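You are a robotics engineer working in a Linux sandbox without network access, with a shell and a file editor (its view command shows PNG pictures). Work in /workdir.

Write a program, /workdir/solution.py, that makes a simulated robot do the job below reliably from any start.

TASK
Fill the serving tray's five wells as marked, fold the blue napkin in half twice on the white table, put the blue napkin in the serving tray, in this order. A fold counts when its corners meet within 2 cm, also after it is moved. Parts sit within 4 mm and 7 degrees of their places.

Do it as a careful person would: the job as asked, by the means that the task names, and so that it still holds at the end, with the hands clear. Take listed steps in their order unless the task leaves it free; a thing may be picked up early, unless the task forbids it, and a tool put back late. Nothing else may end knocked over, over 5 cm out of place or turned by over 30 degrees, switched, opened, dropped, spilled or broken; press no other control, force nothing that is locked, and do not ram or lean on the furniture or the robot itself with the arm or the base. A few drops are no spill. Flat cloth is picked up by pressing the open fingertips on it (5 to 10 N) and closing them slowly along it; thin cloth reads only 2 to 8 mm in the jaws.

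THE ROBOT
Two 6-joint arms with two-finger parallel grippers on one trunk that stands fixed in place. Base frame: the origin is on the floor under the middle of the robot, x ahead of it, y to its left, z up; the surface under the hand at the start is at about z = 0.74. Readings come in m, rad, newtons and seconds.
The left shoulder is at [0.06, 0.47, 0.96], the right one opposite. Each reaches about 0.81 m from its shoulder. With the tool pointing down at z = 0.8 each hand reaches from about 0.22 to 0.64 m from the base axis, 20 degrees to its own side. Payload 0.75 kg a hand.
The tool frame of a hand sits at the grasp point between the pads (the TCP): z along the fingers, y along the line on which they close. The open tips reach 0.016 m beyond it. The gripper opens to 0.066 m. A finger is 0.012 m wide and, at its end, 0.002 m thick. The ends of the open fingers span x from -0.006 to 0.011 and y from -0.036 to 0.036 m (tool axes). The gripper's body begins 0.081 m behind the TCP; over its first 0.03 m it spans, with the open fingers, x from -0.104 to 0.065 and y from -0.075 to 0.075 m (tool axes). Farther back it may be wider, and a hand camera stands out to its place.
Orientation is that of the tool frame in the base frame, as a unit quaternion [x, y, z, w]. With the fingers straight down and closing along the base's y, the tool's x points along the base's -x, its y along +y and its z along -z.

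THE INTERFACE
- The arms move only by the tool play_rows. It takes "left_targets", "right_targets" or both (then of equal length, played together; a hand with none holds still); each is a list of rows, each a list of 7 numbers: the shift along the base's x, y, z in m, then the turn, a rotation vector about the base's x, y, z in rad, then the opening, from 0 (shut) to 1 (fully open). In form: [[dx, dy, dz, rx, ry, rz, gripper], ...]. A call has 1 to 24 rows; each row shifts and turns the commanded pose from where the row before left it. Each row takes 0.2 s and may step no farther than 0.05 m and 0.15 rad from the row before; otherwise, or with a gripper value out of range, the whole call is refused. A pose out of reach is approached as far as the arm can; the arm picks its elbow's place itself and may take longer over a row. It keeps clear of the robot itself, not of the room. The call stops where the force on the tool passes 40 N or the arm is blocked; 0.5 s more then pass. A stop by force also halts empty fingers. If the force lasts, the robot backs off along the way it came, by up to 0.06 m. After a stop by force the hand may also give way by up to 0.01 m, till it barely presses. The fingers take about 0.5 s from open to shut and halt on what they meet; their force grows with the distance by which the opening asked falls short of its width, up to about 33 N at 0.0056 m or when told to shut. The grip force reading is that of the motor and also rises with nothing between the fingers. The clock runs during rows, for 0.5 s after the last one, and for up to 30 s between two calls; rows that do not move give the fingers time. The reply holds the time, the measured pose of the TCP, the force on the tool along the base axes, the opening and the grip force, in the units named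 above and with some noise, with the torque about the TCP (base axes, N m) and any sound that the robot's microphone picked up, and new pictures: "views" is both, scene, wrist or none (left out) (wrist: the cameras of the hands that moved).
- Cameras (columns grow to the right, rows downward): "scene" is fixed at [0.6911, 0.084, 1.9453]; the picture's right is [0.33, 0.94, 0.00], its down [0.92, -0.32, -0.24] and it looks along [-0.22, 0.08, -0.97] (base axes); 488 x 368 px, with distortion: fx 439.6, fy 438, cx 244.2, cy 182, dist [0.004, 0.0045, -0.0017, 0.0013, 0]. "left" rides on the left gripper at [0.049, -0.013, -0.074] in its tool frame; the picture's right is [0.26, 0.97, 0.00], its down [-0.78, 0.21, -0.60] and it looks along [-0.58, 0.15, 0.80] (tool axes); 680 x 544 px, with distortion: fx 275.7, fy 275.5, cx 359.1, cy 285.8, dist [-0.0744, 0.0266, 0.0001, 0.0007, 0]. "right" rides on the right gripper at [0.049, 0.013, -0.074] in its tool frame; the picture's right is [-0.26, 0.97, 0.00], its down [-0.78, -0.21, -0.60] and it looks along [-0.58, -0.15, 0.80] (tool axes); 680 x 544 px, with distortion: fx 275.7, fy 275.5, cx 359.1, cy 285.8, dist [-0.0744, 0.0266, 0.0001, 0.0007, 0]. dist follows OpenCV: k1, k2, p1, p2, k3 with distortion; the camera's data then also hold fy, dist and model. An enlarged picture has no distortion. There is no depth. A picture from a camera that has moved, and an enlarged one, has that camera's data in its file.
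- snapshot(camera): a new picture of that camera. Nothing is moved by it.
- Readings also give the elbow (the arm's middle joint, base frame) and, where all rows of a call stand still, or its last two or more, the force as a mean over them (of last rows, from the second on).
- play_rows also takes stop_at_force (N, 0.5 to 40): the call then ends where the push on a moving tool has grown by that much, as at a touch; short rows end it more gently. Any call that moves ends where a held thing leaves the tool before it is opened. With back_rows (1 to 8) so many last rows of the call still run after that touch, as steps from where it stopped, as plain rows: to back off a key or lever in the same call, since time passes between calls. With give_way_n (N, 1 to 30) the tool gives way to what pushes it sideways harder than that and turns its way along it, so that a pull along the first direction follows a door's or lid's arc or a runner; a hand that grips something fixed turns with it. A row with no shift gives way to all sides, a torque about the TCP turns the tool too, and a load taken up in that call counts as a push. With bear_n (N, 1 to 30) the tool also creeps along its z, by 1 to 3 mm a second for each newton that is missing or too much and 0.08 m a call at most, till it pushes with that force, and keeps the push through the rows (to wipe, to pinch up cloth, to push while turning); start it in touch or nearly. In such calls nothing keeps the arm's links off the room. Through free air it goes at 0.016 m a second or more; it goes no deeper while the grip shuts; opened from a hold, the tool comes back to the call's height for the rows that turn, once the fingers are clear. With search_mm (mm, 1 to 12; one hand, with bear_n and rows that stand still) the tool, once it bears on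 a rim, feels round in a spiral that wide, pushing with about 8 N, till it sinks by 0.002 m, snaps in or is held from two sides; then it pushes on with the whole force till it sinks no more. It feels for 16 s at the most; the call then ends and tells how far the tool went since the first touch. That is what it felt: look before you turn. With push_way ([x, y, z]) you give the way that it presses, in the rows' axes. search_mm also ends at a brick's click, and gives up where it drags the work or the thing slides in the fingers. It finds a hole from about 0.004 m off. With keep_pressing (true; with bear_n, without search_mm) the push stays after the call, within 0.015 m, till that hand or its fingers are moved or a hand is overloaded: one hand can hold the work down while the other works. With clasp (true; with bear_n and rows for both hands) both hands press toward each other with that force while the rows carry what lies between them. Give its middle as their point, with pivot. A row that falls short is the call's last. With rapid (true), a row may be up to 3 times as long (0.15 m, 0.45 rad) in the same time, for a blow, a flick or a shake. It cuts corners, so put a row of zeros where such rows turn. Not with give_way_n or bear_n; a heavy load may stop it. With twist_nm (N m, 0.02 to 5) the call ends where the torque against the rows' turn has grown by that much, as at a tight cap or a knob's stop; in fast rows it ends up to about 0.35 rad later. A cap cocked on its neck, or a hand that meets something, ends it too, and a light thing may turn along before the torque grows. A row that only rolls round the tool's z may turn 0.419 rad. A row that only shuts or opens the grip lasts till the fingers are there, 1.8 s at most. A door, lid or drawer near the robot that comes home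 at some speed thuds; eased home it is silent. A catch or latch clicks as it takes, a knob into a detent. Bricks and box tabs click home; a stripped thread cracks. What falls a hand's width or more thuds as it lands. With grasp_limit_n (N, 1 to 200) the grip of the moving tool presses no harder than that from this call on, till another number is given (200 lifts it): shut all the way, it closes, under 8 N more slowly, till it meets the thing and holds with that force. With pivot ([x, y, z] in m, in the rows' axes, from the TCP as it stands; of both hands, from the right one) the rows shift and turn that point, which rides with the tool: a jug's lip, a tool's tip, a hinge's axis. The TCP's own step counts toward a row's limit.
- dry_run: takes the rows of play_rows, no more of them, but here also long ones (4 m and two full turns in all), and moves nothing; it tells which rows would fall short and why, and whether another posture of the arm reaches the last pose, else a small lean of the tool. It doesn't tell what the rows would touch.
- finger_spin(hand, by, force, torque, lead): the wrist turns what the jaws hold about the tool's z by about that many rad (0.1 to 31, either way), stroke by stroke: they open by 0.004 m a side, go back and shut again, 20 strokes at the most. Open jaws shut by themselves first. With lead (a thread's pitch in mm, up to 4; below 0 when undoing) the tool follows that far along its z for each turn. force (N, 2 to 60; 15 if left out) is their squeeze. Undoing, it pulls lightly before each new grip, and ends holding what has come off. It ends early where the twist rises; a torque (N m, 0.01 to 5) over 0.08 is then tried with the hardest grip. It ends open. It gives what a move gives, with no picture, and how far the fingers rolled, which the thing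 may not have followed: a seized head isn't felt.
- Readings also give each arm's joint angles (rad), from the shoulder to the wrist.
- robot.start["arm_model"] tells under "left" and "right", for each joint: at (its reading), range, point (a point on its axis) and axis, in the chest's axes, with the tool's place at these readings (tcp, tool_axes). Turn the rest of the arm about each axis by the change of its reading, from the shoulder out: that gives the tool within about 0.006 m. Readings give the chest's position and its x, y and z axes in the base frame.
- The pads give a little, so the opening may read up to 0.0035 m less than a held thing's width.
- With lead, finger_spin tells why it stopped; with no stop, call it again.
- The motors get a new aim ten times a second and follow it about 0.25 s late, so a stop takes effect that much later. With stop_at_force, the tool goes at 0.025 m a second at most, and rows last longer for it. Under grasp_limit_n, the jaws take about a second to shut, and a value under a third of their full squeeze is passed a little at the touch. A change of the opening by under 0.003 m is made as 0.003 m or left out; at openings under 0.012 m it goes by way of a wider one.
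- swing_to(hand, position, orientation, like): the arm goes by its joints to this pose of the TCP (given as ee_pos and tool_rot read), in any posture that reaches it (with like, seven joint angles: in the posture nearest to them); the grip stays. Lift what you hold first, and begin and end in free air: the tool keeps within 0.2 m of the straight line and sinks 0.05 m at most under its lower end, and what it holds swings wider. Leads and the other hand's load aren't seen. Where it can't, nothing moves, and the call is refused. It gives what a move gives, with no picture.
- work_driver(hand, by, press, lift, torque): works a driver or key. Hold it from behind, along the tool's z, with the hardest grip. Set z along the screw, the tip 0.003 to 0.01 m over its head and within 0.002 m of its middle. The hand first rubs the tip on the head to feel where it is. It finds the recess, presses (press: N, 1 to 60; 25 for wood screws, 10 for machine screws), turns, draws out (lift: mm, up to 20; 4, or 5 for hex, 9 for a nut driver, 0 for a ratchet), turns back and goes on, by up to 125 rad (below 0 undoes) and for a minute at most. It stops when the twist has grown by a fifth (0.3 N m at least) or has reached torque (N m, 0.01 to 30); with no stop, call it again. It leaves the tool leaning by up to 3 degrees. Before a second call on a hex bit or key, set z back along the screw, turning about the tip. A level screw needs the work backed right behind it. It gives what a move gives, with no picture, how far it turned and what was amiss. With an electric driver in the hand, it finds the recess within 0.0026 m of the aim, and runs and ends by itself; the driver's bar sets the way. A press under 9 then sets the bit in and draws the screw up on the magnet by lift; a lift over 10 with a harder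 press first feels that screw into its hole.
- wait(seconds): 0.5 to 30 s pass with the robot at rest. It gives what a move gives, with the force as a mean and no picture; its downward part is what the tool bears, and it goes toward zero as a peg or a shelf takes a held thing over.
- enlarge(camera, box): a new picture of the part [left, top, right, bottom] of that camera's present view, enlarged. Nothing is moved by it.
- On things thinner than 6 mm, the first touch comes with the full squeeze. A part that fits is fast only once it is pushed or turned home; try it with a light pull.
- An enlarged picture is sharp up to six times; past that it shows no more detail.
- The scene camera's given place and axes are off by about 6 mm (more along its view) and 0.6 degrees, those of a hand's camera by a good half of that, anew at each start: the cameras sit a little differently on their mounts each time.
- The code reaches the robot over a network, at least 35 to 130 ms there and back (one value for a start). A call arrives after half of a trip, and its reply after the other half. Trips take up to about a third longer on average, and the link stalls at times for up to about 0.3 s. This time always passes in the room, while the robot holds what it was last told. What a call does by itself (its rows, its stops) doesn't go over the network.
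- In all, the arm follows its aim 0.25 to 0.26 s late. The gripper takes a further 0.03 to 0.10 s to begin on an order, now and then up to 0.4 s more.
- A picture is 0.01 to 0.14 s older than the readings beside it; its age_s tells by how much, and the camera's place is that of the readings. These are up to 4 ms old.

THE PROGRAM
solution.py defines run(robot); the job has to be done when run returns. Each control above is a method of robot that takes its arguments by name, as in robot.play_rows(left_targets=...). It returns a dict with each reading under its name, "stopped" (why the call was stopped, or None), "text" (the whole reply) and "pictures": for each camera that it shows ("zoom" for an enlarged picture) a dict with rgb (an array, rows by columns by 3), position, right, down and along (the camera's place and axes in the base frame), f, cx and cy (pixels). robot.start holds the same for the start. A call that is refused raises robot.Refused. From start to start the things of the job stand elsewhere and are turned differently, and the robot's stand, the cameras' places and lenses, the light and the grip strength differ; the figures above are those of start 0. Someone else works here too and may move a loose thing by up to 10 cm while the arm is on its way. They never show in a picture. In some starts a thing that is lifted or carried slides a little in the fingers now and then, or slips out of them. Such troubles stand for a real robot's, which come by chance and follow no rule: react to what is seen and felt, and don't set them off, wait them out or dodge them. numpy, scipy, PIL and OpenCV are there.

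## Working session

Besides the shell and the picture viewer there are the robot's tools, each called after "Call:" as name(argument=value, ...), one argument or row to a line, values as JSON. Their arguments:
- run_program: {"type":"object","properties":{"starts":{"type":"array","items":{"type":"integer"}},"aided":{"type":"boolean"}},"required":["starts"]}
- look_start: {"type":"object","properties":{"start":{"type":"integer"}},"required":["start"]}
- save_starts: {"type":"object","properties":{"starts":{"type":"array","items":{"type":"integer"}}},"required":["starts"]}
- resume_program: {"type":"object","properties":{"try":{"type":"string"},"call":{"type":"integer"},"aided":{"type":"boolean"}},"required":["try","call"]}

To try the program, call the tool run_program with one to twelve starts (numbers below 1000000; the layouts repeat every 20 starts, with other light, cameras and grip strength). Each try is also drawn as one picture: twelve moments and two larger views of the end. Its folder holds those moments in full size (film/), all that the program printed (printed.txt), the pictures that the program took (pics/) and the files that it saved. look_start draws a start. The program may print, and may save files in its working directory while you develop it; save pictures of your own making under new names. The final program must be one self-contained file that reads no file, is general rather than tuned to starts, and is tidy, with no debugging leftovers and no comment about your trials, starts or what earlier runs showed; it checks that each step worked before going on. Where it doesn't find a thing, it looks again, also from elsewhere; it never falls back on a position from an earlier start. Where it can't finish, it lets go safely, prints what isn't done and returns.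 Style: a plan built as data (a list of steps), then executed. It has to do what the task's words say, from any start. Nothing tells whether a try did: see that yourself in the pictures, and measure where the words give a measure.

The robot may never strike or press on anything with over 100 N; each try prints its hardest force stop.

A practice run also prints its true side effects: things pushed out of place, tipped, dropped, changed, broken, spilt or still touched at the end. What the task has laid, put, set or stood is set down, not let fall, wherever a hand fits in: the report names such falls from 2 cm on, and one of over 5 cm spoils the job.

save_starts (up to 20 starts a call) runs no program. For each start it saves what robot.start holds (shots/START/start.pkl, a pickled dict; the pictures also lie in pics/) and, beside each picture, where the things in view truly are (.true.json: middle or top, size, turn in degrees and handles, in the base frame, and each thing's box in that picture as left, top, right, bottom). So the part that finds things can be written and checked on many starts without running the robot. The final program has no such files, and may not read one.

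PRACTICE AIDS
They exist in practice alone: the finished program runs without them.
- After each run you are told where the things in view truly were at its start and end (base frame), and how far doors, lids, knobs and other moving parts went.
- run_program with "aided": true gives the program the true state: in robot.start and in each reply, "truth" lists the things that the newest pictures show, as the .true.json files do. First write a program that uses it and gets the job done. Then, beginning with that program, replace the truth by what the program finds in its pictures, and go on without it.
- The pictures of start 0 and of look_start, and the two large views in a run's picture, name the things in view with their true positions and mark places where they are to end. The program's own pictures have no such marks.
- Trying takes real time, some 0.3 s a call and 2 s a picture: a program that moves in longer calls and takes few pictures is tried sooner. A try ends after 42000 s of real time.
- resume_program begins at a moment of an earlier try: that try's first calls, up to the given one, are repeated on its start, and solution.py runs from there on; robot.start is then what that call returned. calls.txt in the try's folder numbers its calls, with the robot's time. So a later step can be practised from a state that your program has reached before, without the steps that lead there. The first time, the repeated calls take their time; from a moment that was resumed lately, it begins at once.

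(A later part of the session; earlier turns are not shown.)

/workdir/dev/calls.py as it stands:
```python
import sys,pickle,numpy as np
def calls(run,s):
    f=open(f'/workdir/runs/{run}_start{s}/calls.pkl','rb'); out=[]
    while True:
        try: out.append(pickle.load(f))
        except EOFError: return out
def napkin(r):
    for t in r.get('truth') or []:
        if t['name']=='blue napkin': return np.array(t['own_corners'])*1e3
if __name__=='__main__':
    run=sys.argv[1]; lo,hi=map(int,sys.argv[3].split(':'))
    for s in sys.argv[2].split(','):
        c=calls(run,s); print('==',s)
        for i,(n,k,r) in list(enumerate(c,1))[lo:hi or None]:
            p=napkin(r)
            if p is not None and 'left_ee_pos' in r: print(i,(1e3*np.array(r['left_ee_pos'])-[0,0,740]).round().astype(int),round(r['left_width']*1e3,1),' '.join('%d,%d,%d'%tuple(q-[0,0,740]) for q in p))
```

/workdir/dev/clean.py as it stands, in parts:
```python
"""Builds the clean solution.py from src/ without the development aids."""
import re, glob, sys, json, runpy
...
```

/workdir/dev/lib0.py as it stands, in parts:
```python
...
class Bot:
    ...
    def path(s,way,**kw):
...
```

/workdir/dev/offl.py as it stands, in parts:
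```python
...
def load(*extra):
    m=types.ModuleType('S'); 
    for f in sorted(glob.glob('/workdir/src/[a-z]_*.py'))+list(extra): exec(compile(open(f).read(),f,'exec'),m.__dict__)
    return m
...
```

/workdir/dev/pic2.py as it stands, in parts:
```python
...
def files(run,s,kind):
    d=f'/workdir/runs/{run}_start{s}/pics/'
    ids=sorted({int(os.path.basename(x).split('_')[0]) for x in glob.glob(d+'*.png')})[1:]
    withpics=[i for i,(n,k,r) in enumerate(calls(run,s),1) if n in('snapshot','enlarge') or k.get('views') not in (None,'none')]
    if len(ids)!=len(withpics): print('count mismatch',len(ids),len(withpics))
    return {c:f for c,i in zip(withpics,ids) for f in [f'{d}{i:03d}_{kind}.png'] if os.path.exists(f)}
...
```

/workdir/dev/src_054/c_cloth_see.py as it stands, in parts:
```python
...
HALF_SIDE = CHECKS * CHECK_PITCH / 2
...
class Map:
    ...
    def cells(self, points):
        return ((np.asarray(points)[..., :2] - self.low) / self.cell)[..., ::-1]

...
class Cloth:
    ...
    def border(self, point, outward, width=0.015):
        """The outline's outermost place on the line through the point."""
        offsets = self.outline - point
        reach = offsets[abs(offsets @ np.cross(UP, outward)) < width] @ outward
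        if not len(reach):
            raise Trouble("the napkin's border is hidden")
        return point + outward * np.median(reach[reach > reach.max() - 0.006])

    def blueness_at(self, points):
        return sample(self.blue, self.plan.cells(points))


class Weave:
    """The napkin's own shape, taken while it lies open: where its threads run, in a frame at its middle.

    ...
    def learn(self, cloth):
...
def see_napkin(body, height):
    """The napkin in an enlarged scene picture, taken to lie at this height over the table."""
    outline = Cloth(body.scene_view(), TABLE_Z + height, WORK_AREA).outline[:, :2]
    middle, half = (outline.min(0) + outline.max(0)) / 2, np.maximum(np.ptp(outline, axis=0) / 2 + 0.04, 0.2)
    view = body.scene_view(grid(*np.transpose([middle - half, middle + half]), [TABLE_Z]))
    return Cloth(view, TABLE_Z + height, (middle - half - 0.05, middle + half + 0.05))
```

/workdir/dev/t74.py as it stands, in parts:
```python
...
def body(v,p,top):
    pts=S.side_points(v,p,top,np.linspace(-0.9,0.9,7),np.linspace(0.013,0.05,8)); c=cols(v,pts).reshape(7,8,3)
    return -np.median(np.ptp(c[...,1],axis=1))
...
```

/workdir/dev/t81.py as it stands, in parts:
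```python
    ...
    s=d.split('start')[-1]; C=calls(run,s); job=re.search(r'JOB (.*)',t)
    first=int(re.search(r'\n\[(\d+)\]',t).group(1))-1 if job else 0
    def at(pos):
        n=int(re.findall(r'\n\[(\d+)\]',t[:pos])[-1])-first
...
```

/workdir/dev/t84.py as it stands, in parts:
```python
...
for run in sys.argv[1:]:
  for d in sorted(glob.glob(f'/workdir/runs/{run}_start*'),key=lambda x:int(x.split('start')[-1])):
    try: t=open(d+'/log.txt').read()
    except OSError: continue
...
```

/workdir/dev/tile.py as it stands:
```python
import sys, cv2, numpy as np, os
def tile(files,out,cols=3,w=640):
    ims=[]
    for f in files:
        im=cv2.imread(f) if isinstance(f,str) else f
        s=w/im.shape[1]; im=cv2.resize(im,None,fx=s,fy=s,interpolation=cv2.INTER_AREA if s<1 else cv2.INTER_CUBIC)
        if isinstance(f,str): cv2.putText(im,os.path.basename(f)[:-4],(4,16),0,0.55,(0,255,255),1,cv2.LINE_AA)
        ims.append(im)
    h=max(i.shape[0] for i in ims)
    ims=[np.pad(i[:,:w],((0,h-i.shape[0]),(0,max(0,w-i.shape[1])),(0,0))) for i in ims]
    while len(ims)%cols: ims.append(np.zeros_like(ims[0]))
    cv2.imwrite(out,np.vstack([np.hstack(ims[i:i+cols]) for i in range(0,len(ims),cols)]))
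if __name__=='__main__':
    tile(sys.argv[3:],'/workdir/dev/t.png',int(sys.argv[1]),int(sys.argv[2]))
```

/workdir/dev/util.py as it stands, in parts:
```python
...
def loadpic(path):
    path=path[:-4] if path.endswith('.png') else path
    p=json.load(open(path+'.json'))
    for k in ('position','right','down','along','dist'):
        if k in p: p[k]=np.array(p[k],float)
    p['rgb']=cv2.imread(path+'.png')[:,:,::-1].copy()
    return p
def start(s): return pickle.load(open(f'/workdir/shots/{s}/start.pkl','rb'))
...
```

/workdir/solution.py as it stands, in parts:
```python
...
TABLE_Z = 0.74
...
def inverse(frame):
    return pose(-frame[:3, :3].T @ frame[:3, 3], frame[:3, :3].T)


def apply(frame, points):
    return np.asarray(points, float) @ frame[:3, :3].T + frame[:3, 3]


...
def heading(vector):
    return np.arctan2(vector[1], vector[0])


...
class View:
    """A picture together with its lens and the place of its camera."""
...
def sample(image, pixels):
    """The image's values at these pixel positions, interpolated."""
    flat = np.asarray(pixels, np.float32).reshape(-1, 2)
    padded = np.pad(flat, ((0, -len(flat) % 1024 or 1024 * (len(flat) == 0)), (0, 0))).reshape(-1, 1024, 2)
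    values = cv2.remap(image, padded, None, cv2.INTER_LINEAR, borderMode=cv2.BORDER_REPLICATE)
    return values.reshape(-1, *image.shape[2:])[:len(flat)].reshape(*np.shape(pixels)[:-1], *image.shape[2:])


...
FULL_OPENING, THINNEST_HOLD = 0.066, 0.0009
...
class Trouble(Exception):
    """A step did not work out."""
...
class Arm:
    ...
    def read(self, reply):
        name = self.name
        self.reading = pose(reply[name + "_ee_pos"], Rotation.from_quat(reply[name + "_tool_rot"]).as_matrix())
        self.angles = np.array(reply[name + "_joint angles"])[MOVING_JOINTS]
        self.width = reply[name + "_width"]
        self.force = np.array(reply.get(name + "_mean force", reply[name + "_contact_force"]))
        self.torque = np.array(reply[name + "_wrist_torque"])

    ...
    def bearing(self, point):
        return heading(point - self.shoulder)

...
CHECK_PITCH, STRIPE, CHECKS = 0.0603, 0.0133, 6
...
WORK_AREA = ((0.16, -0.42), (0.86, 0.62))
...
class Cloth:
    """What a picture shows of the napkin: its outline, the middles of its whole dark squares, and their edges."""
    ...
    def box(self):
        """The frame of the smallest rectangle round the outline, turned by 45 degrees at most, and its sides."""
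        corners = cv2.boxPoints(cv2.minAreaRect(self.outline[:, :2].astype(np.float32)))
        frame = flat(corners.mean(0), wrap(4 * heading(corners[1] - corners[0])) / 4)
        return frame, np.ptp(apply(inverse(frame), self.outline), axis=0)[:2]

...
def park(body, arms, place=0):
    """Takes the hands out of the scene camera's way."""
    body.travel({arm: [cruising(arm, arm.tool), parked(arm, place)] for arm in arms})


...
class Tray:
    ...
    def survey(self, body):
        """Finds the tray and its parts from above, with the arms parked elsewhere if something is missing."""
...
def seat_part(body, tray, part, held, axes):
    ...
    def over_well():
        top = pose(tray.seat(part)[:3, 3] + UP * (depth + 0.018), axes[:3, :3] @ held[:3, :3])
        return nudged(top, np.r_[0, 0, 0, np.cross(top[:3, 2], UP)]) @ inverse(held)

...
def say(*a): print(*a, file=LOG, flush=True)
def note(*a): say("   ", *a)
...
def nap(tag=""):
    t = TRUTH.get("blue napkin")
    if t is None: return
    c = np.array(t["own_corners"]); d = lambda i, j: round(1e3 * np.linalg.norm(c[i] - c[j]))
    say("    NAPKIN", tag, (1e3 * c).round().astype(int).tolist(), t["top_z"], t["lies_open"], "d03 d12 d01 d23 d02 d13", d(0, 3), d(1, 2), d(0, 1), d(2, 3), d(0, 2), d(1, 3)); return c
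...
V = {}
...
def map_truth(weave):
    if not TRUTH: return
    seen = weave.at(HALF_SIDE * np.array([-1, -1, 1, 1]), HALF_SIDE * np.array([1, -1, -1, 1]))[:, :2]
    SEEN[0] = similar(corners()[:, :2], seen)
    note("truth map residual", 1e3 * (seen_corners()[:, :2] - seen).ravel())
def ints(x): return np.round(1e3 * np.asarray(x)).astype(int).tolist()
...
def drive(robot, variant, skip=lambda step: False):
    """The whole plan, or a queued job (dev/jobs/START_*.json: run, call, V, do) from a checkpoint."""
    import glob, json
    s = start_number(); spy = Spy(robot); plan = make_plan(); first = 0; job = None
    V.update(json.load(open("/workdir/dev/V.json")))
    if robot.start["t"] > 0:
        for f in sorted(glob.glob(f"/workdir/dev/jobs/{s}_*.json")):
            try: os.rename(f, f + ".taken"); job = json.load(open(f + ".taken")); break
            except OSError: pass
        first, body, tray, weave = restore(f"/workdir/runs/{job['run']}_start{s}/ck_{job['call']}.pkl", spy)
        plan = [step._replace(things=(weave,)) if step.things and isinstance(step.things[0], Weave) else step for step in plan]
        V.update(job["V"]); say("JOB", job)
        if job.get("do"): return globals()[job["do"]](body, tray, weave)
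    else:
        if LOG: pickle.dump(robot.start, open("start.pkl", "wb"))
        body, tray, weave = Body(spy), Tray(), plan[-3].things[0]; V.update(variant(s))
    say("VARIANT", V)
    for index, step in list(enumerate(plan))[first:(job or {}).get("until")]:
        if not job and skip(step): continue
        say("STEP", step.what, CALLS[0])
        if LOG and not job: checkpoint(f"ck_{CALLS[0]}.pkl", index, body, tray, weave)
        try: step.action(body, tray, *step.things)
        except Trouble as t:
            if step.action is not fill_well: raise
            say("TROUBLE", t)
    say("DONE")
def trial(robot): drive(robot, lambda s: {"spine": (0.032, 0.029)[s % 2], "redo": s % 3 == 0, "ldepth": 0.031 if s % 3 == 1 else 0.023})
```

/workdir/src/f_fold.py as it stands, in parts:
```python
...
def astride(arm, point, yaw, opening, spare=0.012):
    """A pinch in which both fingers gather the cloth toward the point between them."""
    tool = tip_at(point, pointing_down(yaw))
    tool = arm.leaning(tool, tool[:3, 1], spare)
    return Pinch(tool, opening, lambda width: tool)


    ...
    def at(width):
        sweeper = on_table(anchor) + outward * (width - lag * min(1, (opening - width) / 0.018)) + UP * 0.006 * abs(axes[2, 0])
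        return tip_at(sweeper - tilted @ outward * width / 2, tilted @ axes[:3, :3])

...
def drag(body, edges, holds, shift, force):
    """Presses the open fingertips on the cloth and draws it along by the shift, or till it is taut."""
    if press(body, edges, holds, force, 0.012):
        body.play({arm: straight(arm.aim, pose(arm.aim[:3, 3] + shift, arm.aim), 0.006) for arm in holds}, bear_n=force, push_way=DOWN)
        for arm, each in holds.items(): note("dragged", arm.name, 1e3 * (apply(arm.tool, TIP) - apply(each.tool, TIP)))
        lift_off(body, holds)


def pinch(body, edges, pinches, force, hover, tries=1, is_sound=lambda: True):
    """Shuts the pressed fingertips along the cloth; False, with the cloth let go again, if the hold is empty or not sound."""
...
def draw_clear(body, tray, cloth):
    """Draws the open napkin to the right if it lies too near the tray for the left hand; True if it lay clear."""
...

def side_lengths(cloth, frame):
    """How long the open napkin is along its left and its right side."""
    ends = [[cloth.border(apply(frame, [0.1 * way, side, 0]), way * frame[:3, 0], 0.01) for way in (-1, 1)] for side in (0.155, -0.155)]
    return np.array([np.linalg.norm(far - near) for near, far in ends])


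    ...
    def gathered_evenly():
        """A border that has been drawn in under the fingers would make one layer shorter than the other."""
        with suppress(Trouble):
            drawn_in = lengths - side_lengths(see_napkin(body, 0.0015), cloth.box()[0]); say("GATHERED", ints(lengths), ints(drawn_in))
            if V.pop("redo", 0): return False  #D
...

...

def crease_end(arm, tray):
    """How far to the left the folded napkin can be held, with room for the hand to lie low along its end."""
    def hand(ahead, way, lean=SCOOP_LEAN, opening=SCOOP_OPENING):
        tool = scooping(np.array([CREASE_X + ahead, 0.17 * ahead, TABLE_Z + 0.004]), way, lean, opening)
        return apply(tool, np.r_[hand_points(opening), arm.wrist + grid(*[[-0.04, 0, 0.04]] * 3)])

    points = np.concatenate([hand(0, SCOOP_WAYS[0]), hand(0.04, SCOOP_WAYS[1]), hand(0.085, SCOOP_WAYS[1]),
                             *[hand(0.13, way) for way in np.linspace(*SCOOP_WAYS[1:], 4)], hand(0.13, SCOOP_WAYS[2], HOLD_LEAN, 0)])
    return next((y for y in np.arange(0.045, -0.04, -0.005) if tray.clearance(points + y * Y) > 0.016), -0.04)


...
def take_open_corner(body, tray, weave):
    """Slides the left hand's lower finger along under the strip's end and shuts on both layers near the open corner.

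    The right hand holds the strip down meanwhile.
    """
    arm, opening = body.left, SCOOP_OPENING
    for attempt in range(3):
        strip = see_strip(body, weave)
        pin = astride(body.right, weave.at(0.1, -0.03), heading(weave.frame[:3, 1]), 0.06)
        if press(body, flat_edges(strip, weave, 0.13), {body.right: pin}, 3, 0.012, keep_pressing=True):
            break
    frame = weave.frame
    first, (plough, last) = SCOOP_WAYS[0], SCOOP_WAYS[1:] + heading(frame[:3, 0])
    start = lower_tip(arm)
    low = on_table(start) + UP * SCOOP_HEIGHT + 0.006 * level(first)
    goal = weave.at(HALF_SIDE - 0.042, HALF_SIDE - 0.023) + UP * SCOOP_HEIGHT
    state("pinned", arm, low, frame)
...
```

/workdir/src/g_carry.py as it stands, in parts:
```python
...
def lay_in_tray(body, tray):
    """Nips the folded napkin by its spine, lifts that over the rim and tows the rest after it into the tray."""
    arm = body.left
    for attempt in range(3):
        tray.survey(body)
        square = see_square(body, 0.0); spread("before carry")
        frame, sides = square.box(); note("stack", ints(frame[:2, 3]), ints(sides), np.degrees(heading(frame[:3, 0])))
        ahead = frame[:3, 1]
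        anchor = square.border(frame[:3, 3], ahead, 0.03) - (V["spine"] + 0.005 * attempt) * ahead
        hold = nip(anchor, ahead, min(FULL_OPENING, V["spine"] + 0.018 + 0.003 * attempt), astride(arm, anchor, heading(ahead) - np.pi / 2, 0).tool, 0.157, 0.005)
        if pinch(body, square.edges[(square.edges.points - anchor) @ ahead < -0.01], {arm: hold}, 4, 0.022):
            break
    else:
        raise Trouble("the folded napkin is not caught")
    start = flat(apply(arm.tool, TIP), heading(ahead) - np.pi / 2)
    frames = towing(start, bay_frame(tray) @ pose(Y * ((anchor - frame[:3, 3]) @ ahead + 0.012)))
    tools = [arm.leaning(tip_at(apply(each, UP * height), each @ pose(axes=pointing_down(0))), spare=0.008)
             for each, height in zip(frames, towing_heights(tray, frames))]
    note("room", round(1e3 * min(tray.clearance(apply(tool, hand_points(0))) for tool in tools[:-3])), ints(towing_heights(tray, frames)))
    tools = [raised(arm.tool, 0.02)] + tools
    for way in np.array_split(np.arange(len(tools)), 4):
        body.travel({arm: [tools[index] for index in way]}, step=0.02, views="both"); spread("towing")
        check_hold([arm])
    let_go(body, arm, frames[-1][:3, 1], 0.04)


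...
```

```bash
cd /workdir && cat dev/util.py | head -40; cat > dev/t85.py <<'EOF'
"""over-gather measure from squares, on the pictures of a run"""
import re,glob,sys,runpy; sys.path.insert(0,'dev')
import numpy as np, json, cv2
from pic2 import files
M=runpy.run_path('solution.py'); globals().update({k:v for k,v in M.items() if not k.startswith('__')})
def pic(f):
    d=json.load(open(f[:-4]+'.json')); d=d.get('camera',d); d['rgb']=cv2.imread(f)[...,::-1]; return d
def drawn_in(before, after):
    frame=before.box()[0]
    a,b=(apply(inverse(frame),c.squares) for c in (before,after))
    shifts=a[:,None]-b
    inward=shifts[...,0]*np.sign(a[:,:1])
    match=(abs(shifts[...,1])<0.015)&(abs(inward-0.032)<CHECK_PITCH/2)&(abs(a[:,:1])>0.06)
    out=[]
    for side in (1,-1):
        for half in (-1,1):
            m=match&(a[:,1:2]*side>0.06)&(a[:,:1]*half>0)
            out.append(np.round(1e3*inward[m]).astype(int).tolist())
    return out
for run in sys.argv[1:]:
  for d in sorted(glob.glob(f'/workdir/runs/{run}_start*')):
    s=d.split('start')[-1]; t=open(d+'/log.txt').read(); fs=files(run,s,'zoom')
    for m in re.finditer('GATHERED.*',t):
        n=int(re.findall(r'\n\[(\d+)\]',t[:m.start()])[-1]); k=t[:m.start()].rindex('LENGTHS'); n0=int(re.findall(r'\n\[(\d+)\]',t[:k])[-1])
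        c=[Cloth(View(pic(fs[min(x for x in fs if x>i)])),TABLE_Z+0.0015,WORK_AREA) for i in (n0,n)]
        tr=re.findall(r'NAPKIN closed.*d13 (\d+ \d+)',t[:m.start()])[-1]
        print(s,tr,len(c[0].squares),len(c[1].squares),drawn_in(*c))
EOF
python3 dev/t85.py 057
```

```text
import json, pickle, numpy as np, cv2
np.set_printoptions(precision=4,suppress=True,linewidth=200)
def loadpic(path):
    path=path[:-4] if path.endswith('.png') else path
    p=json.load(open(path+'.json'))
    for k in ('position','right','down','along','dist'):
        if k in p: p[k]=np.array(p[k],float)
    p['rgb']=cv2.imread(path+'.png')[:,:,::-1].copy()
    return p
def start(s): return pickle.load(open(f'/workdir/shots/{s}/start.pkl','rb'))
def truth(s):
    T={}
    for t in json.load(open(f'/workdir/shots/{s}/pics/000_scene.true.json'))['things']: T.setdefault(t['name'],t)
    return T
def proj(p,X):
    X=np.asarray(X,float); d=X-p['position']
    z=d@p['along']; x=d@p['right']/z; y=d@p['down']/z
    if 'dist' in p:
        k1,k2,p1,p2,k3=p['dist']; r=x*x+y*y; g=1+r*(k1+r*(k2+r*k3))
        x,y=x*g+2*p1*x*y+p2*(r+2*x*x), y*g+p1*(r+2*y*y)+2*p2*x*y
    return np.stack([p['f']*x+p['cx'],p.get('fy',p['f'])*y+p['cy']],-1)
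def ortho(p,c,yaw,z,xr,yr,res):
    a=np.radians(yaw); u=np.arange(xr[0],xr[1],res); v=np.arange(yr[1],yr[0],-res)
    U,V=np.meshgrid(u,v)
    X=np.stack([c[0]+U*np.cos(a)-V*np.sin(a),c[1]+U*np.sin(a)+V*np.cos(a),U*0+z],-1)
    m=proj(p,X).astype(np.float32)
    return cv2.remap(p['rgb'],m[...,0],m[...,1],cv2.INTER_CUBIC)
def scatter(x,y,c=None,title='',w=320,h=300):
    im=np.full((h,w,3),255,np.uint8);x=np.array(x);y=np.array(y)
    fx=lambda v:int(30+(v-x.min())/(np.ptp(x)+1e-12)*(w-40));fy=lambda v:int(h-25-(v-y.min())/(np.ptp(y)+1e-12)*(h-50))
    cv2.line(im,(fx(0),0),(fx(0),h),(200,200,200));cv2.line(im,(0,fy(0)),(w,fy(0)),(200,200,200))
    pal=[(255,0,0),(0,0,255),(0,160,0),(200,0,200),(0,160,200),(100,100,100),(0,0,0)]
    for i in range(len(x)): cv2.circle(im,(fx(x[i]),fy(y[i])),2,pal[int(c[i])%7] if c is not None else pal[0],-1)
    cv2.putText(im,f'{title} y[{y.min():.3g},{y.max():.3g}]',(2,12),0,0.42,(0,0,0));cv2.putText(im,f'x[{x.min():.3g},{x.max():.3g}]',(2,h-5),0,0.42,(0,0,0))
    return im
212 324 323 36 22 [[21, 20, 21], [14, 16, 15, 15], [19, 19], [16, 13, 18, 18]]
213 322 320 36 20 [[20, 20, 16], [16, 17, 16], [21, 20, 19], [16, 17, 17]]
213 319 320 36 20 [[15, 13, 11], [15, 15, 16], [11, 11, 11], [15, 18, 17]]
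214 319 321 36 16 [[], [20, 22, 20], [20, 19, 17], [18, 19, 18]]
214 321 321 36 16 [[], [14, 15, 15], [17, 16, 16], [14, 15, 15]]
214 321 321 36 16 [[], [15, 16, 15], [21, 20, 19], [15, 16, 16]]
214 321 322 36 16 [[], [14, 16, 14], [22, 23, 19], [13, 14, 14]]
214 321 310 36 15 [[], [15, 15, 15], [25, 29], [15, 16, 16]]
215 324 319 36 23 [[19, 16], [16, 18, 18, 18], [19, 19, 24, 18], [20, 22, 21]]
215 323 320 36 22 [[18, 15], [13, 15, 15, 16], [16, 17, 20, 16], [17, 17]]
215 324 305 36 22 [[17, 15], [13, 16, 15, 16], [18, 18, 20, 17], [24, 27]]
215 325 302 36 19 [[17], [17, 20, 17, 20], [17, 17, 19, 16], [30]]
216 320 320 36 21 [[19, 18, 18], [18, 18, 20], [20, 18, 18], [17, 19, 19]]
216 319 321 36 21 [[15, 14, 13], [11, 11, 12], [15, 15, 14], [11, 12, 11]]
217 318 322 36 17 [[17, 18], [19, 20, 18], [17], [18, 17, 19]]
218 322 323 36 19 [[20, 19, 16], [17, 17, 17], [18, 17], [19, 19, 20]]
219 322 324 36 20 [[24, 24], [10, 13, 10, 10], [23, 23], [11, 12, 12]]
219 323 299 36 16 [[18, 19], [15, 16, 16, 13], [19], [26, 24]]
220 319 323 36 21 [[20, 18], [19, 19, 19, 19], [17, 18, 15], [19, 19, 19, 19]]
221 321 319 36 20 [[19, 20], [17, 17, 17, 18], [21, 20, 21, 19], [16, 17, 17]]
222 321 322 36 19 [[18, 17], [19, 19, 19], [17, 16], [16, 19, 20, 20]]
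222 324 302 36 17 [[19, 19], [17, 17, 14], [20, 18], [27, 24]]
226 319 322 36 20 [[20, 18, 17], [16, 16, 16], [16, 16, 16], [19, 19, 21]]
```

```bash
cd /workdir && cp -r src dev/src_057 && python3 - <<'EOF'
import re
p='src/f_fold.py'; t=open(p).read()
a=t.index('def side_lengths'); b=t.index('def crease_end')
t=t[:a]+'''def gathered_evenly(body, frame):
    """False if a side of the pinched napkin is too short: what has slid in under the fingers would shorten one layer."""
    with suppress(Trouble):
        cloth, ways = see_napkin(body, 0.0015), np.outer([-1, 1], frame[:3, 0])
        for side in (0.155, -0.155):
            ends = np.array([cloth.border(apply(frame, side * Y), way, 0.01) for way in ways]); say("GATHERED", ints(np.linalg.norm(ends[1] - ends[0])), cloth.lightness_at(ends + 0.008 * ways))
            if cloth.lightness_at(ends + 0.008 * ways).min() > 0.5 and np.linalg.norm(ends[1] - ends[0]) < 0.315:
                return False
    if V.pop("redo", 0): return False  #D
    return True


def smooth(body, cloth):
    """Draws one half of the open napkin away from the other, so that a ridge between them flattens out."""
    frame, _ = cloth.box()
    way = frame[:3, 0] * np.sign(0.46 - frame[0, 3])
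    points = {arm: apply(frame, -0.145 * arm.hand * Y) + 0.08 * way for arm in body.arms.values()}
    holds = {arm: astride(arm, point, arm.bearing(point), 0.05, 0.06) for arm, point in points.items()}
    drag(body, cloth.edges, holds, 0.055 * way, 4); nap("smoothed")


def take_sides(body, tray, weave):
    """Pinches the open napkin at the middles of its left and right side; returns the two pinches."""
    rumpled = False
    for attempt in range(12):
        park(body, body.arms.values(), attempt % 2)
        try:
            cloth = see_napkin(body, 0.0015)
            if rumpled:
                rumpled = smooth(body, cloth)
                continue
            if attempt < 3 and not draw_clear(body, tray, cloth):
                continue
            weave.learn(cloth); map_truth(weave)
        except Trouble as t:
            note("take_sides", t)
            continue
        points = {body.left: weave.at(0, HALF_SIDE - 0.023), body.right: weave.at(0, 0.018 - HALF_SIDE)}
        line = points[body.left] - points[body.right]
        pinches = {arm: astride(arm, point, heading(line * arm.hand), 0.047) for arm, point in points.items()}
        if pinch(body, cloth.edges, pinches, 4, 0.01, 4, lambda: attempt > 5 or gathered_evenly(body, weave.frame)):
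            return pinches
        rumpled = True
    raise Trouble("the open napkin is not found or not caught")


'''+t[b:]
t=t.replace("                rumpled = smooth(body, cloth)\n","                rumpled = False\n                smooth(body, cloth)\n")
open(p,'w').write(t)
p='src/c_cloth_see.py'; t=open(p).read()
t=t.replace('''        return sample(self.blue, self.plan.cells(points))
''','''        return sample(self.blue, self.plan.cells(points))

    def lightness_at(self, points):
        return sample(self.plan.shade, self.plan.cells(points)).min(-1)
''')
open(p,'w').write(t)
p='src/g_carry.py'; t=open(p).read()
t=t.replace('''    for attempt in range(3):
        tray.survey(body)
''','''    for attempt, (depth, least) in enumerate(V["nips"]):
        tray.survey(body)
''').replace('(V["spine"] + 0.005 * attempt) * ahead','depth * ahead').replace('min(FULL_OPENING, V["spine"] + 0.018 + 0.003 * attempt)','depth + 0.018')
t=t.replace("{arm: hold}, 4, 0.022):","{arm: hold}, 4, 0.022, is_sound=lambda: arm.width > least):")
open(p,'w').write(t)
open('dev/V.json','w').write('{"nips": [[0.032, 0.0097], [0.032, 0.0097], [0.033, 0.006], [0.037, 0.0], [0.042, 0.0]]}')
open('dev/e26.py','w').write('''def trial(robot): drive(robot, lambda s: {"redo": s % 3 == 0, **({"nips": [[(0.036, 0.028)[s % 4 // 2], 0.0097]] + V["nips"]} if s % 3 else {})})
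''')
EOF
grep -n "def park" -A14 src/*.py; sed -i 's/def drawn_in/def _old/' dev/t85.py; dev/build.sh dev/e26.py; cat > dev/t86.py <<'EOF'
import re,glob,sys,runpy; sys.path.insert(0,'dev')
import numpy as np
from pic2 import files
from util import loadpic
M=runpy.run_path('solution.py'); globals().update({k:v for k,v in M.items() if not k.startswith('__')})
np.set_printoptions(precision=2)
for run in sys.argv[1:]:
  for d in sorted(glob.glob(f'/workdir/runs/{run}_start*')):
    s=d.split('start')[-1]; t=open(d+'/log.txt').read(); fs=files(run,s,'zoom')
    for m in re.finditer('GATHERED.*',t):
        n=int(re.findall(r'\n\[(\d+)\]',t[:m.start()])[-1]); k=t[:m.start()].rindex('LENGTHS'); n0=int(re.findall(r'\n\[(\d+)\]',t[:k])[-1])
        c=[Cloth(View(loadpic(fs[min(x for x in fs if x>i)])),TABLE_Z+0.0015,WORK_AREA) for i in (n0,n)]
        tr=re.findall(r'NAPKIN closed.*d13 (\d+ \d+)',t[:m.start()])[-1]
        frame=c[0].box()[0]; ways=np.outer([-1,1],frame[:3,0]); o=[]
        for side in (0.155,-0.155):
            ends=np.array([c[1].border(apply(frame,side*Y),way,0.01) for way in ways]); o+=[ints(np.linalg.norm(ends[1]-ends[0])),c[1].lightness_at(ends+0.008*ways)]
        print(s,tr,*o)
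EOF
python3 dev/t86.py 057
```

```text
src/e_fill.py:37:def parked(arm, place):
src/e_fill.py-38-    return pose(PARKS[arm.name][place], pointing_down(-0.3 * arm.hand))
src/e_fill.py-39-
src/e_fill.py-40-
src/e_fill.py:41:def park(body, arms, place=0):
src/e_fill.py-42-    """Takes the hands out of the scene camera's way."""
src/e_fill.py-43-    body.travel({arm: [cruising(arm, arm.tool), parked(arm, place)] for arm in arms})
src/e_fill.py-44-
src/e_fill.py-45-
src/e_fill.py-46-def unwind(body, arm):
src/e_fill.py-47-    """If the forearm is rolled far round, raises the hand with its wrist as it is and swings it to its parking place."""
src/e_fill.py-48-    if abs(arm.angles[3]) > 1.4:
src/e_fill.py-49-        angles, tip = arm.angles_for(arm.aim), apply(arm.aim, TIP)
src/e_fill.py-50-        body.play({arm: arm.wrist_way(angles, angles[3:], np.linspace(tip, [*tip[:2], CRUISE_Z + 0.04], 6))})
src/e_fill.py-51-        body.swing(arm, arm.reading_for(parked(arm, 0), 1), 1)
src/e_fill.py-52-
src/e_fill.py-53-
src/e_fill.py-54-def stand_down(body):
src/e_fill.py-55-    """Sets down what the hands hold, lets go, and takes them away."""
built
212 324 323 327 [0.99 0.88] 327 [0.95 0.87]
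213 322 320 327 [0.99 0.94] 326 [1.05 0.94]
213 319 320 324 [1.   0.94] 326 [1.06 0.96]
214 319 321 156 [0.13 0.9 ] 326 [1.05 0.91]
214 321 321 129 [0.27 0.91] 326 [1.05 0.91]
214 321 321 152 [0.11 0.9 ] 326 [1.05 0.92]
214 321 322 129 [0.17 0.93] 327 [1.05 0.94]
214 321 310 130 [0.12 0.97] 318 [1.07 0.95]
215 324 319 107 [0.34 0.92] 322 [1.04 0.92]
215 323 320 108 [0.33 0.93] 324 [1.04 0.92]
215 324 305 108 [0.33 0.92] 309 [1.04 0.92]
215 325 302 108 [0.35 0.95] 309 [1.06 0.98]
216 320 320 325 [0.99 0.94] 324 [1.03 0.93]
216 319 321 324 [0.99 0.93] 325 [1.03 0.93]
217 318 322 326 [0.99 0.91] 329 [1.07 0.94]
218 322 323 328 [1.01 0.94] 326 [1.07 0.95]
219 322 324 325 [1.   0.96] 325 [1.06 0.96]
219 323 299 322 [1.   0.96] 304 [1.05 0.97]
220 319 323 327 [0.99 0.94] 330 [1.06 0.95]
221 321 319 324 [0.98 0.9 ] 323 [1.05 0.87]
222 321 322 327 [1.   0.95] 326 [1.08 0.96]
222 324 302 327 [0.99 0.96] 309 [1.09 0.95]
226 319 322 323 [0.98 0.88] 326 [1.05 0.89]
```

```bash
cd /workdir && sed -i 's/\.min() > 0\.5 and np.linalg.norm(ends\[1\] - ends\[0\]) < 0.315/.min() > 0.6 and np.linalg.norm(ends[1] - ends[0]) < 0.317/' src/f_fold.py && grep -n "0.317" src/f_fold.py && dev/build.sh dev/e26.py
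```

```text
156:            if cloth.lightness_at(ends + 0.008 * ways).min() > 0.6 and np.linalg.norm(ends[1] - ends[0]) < 0.317:
built
```

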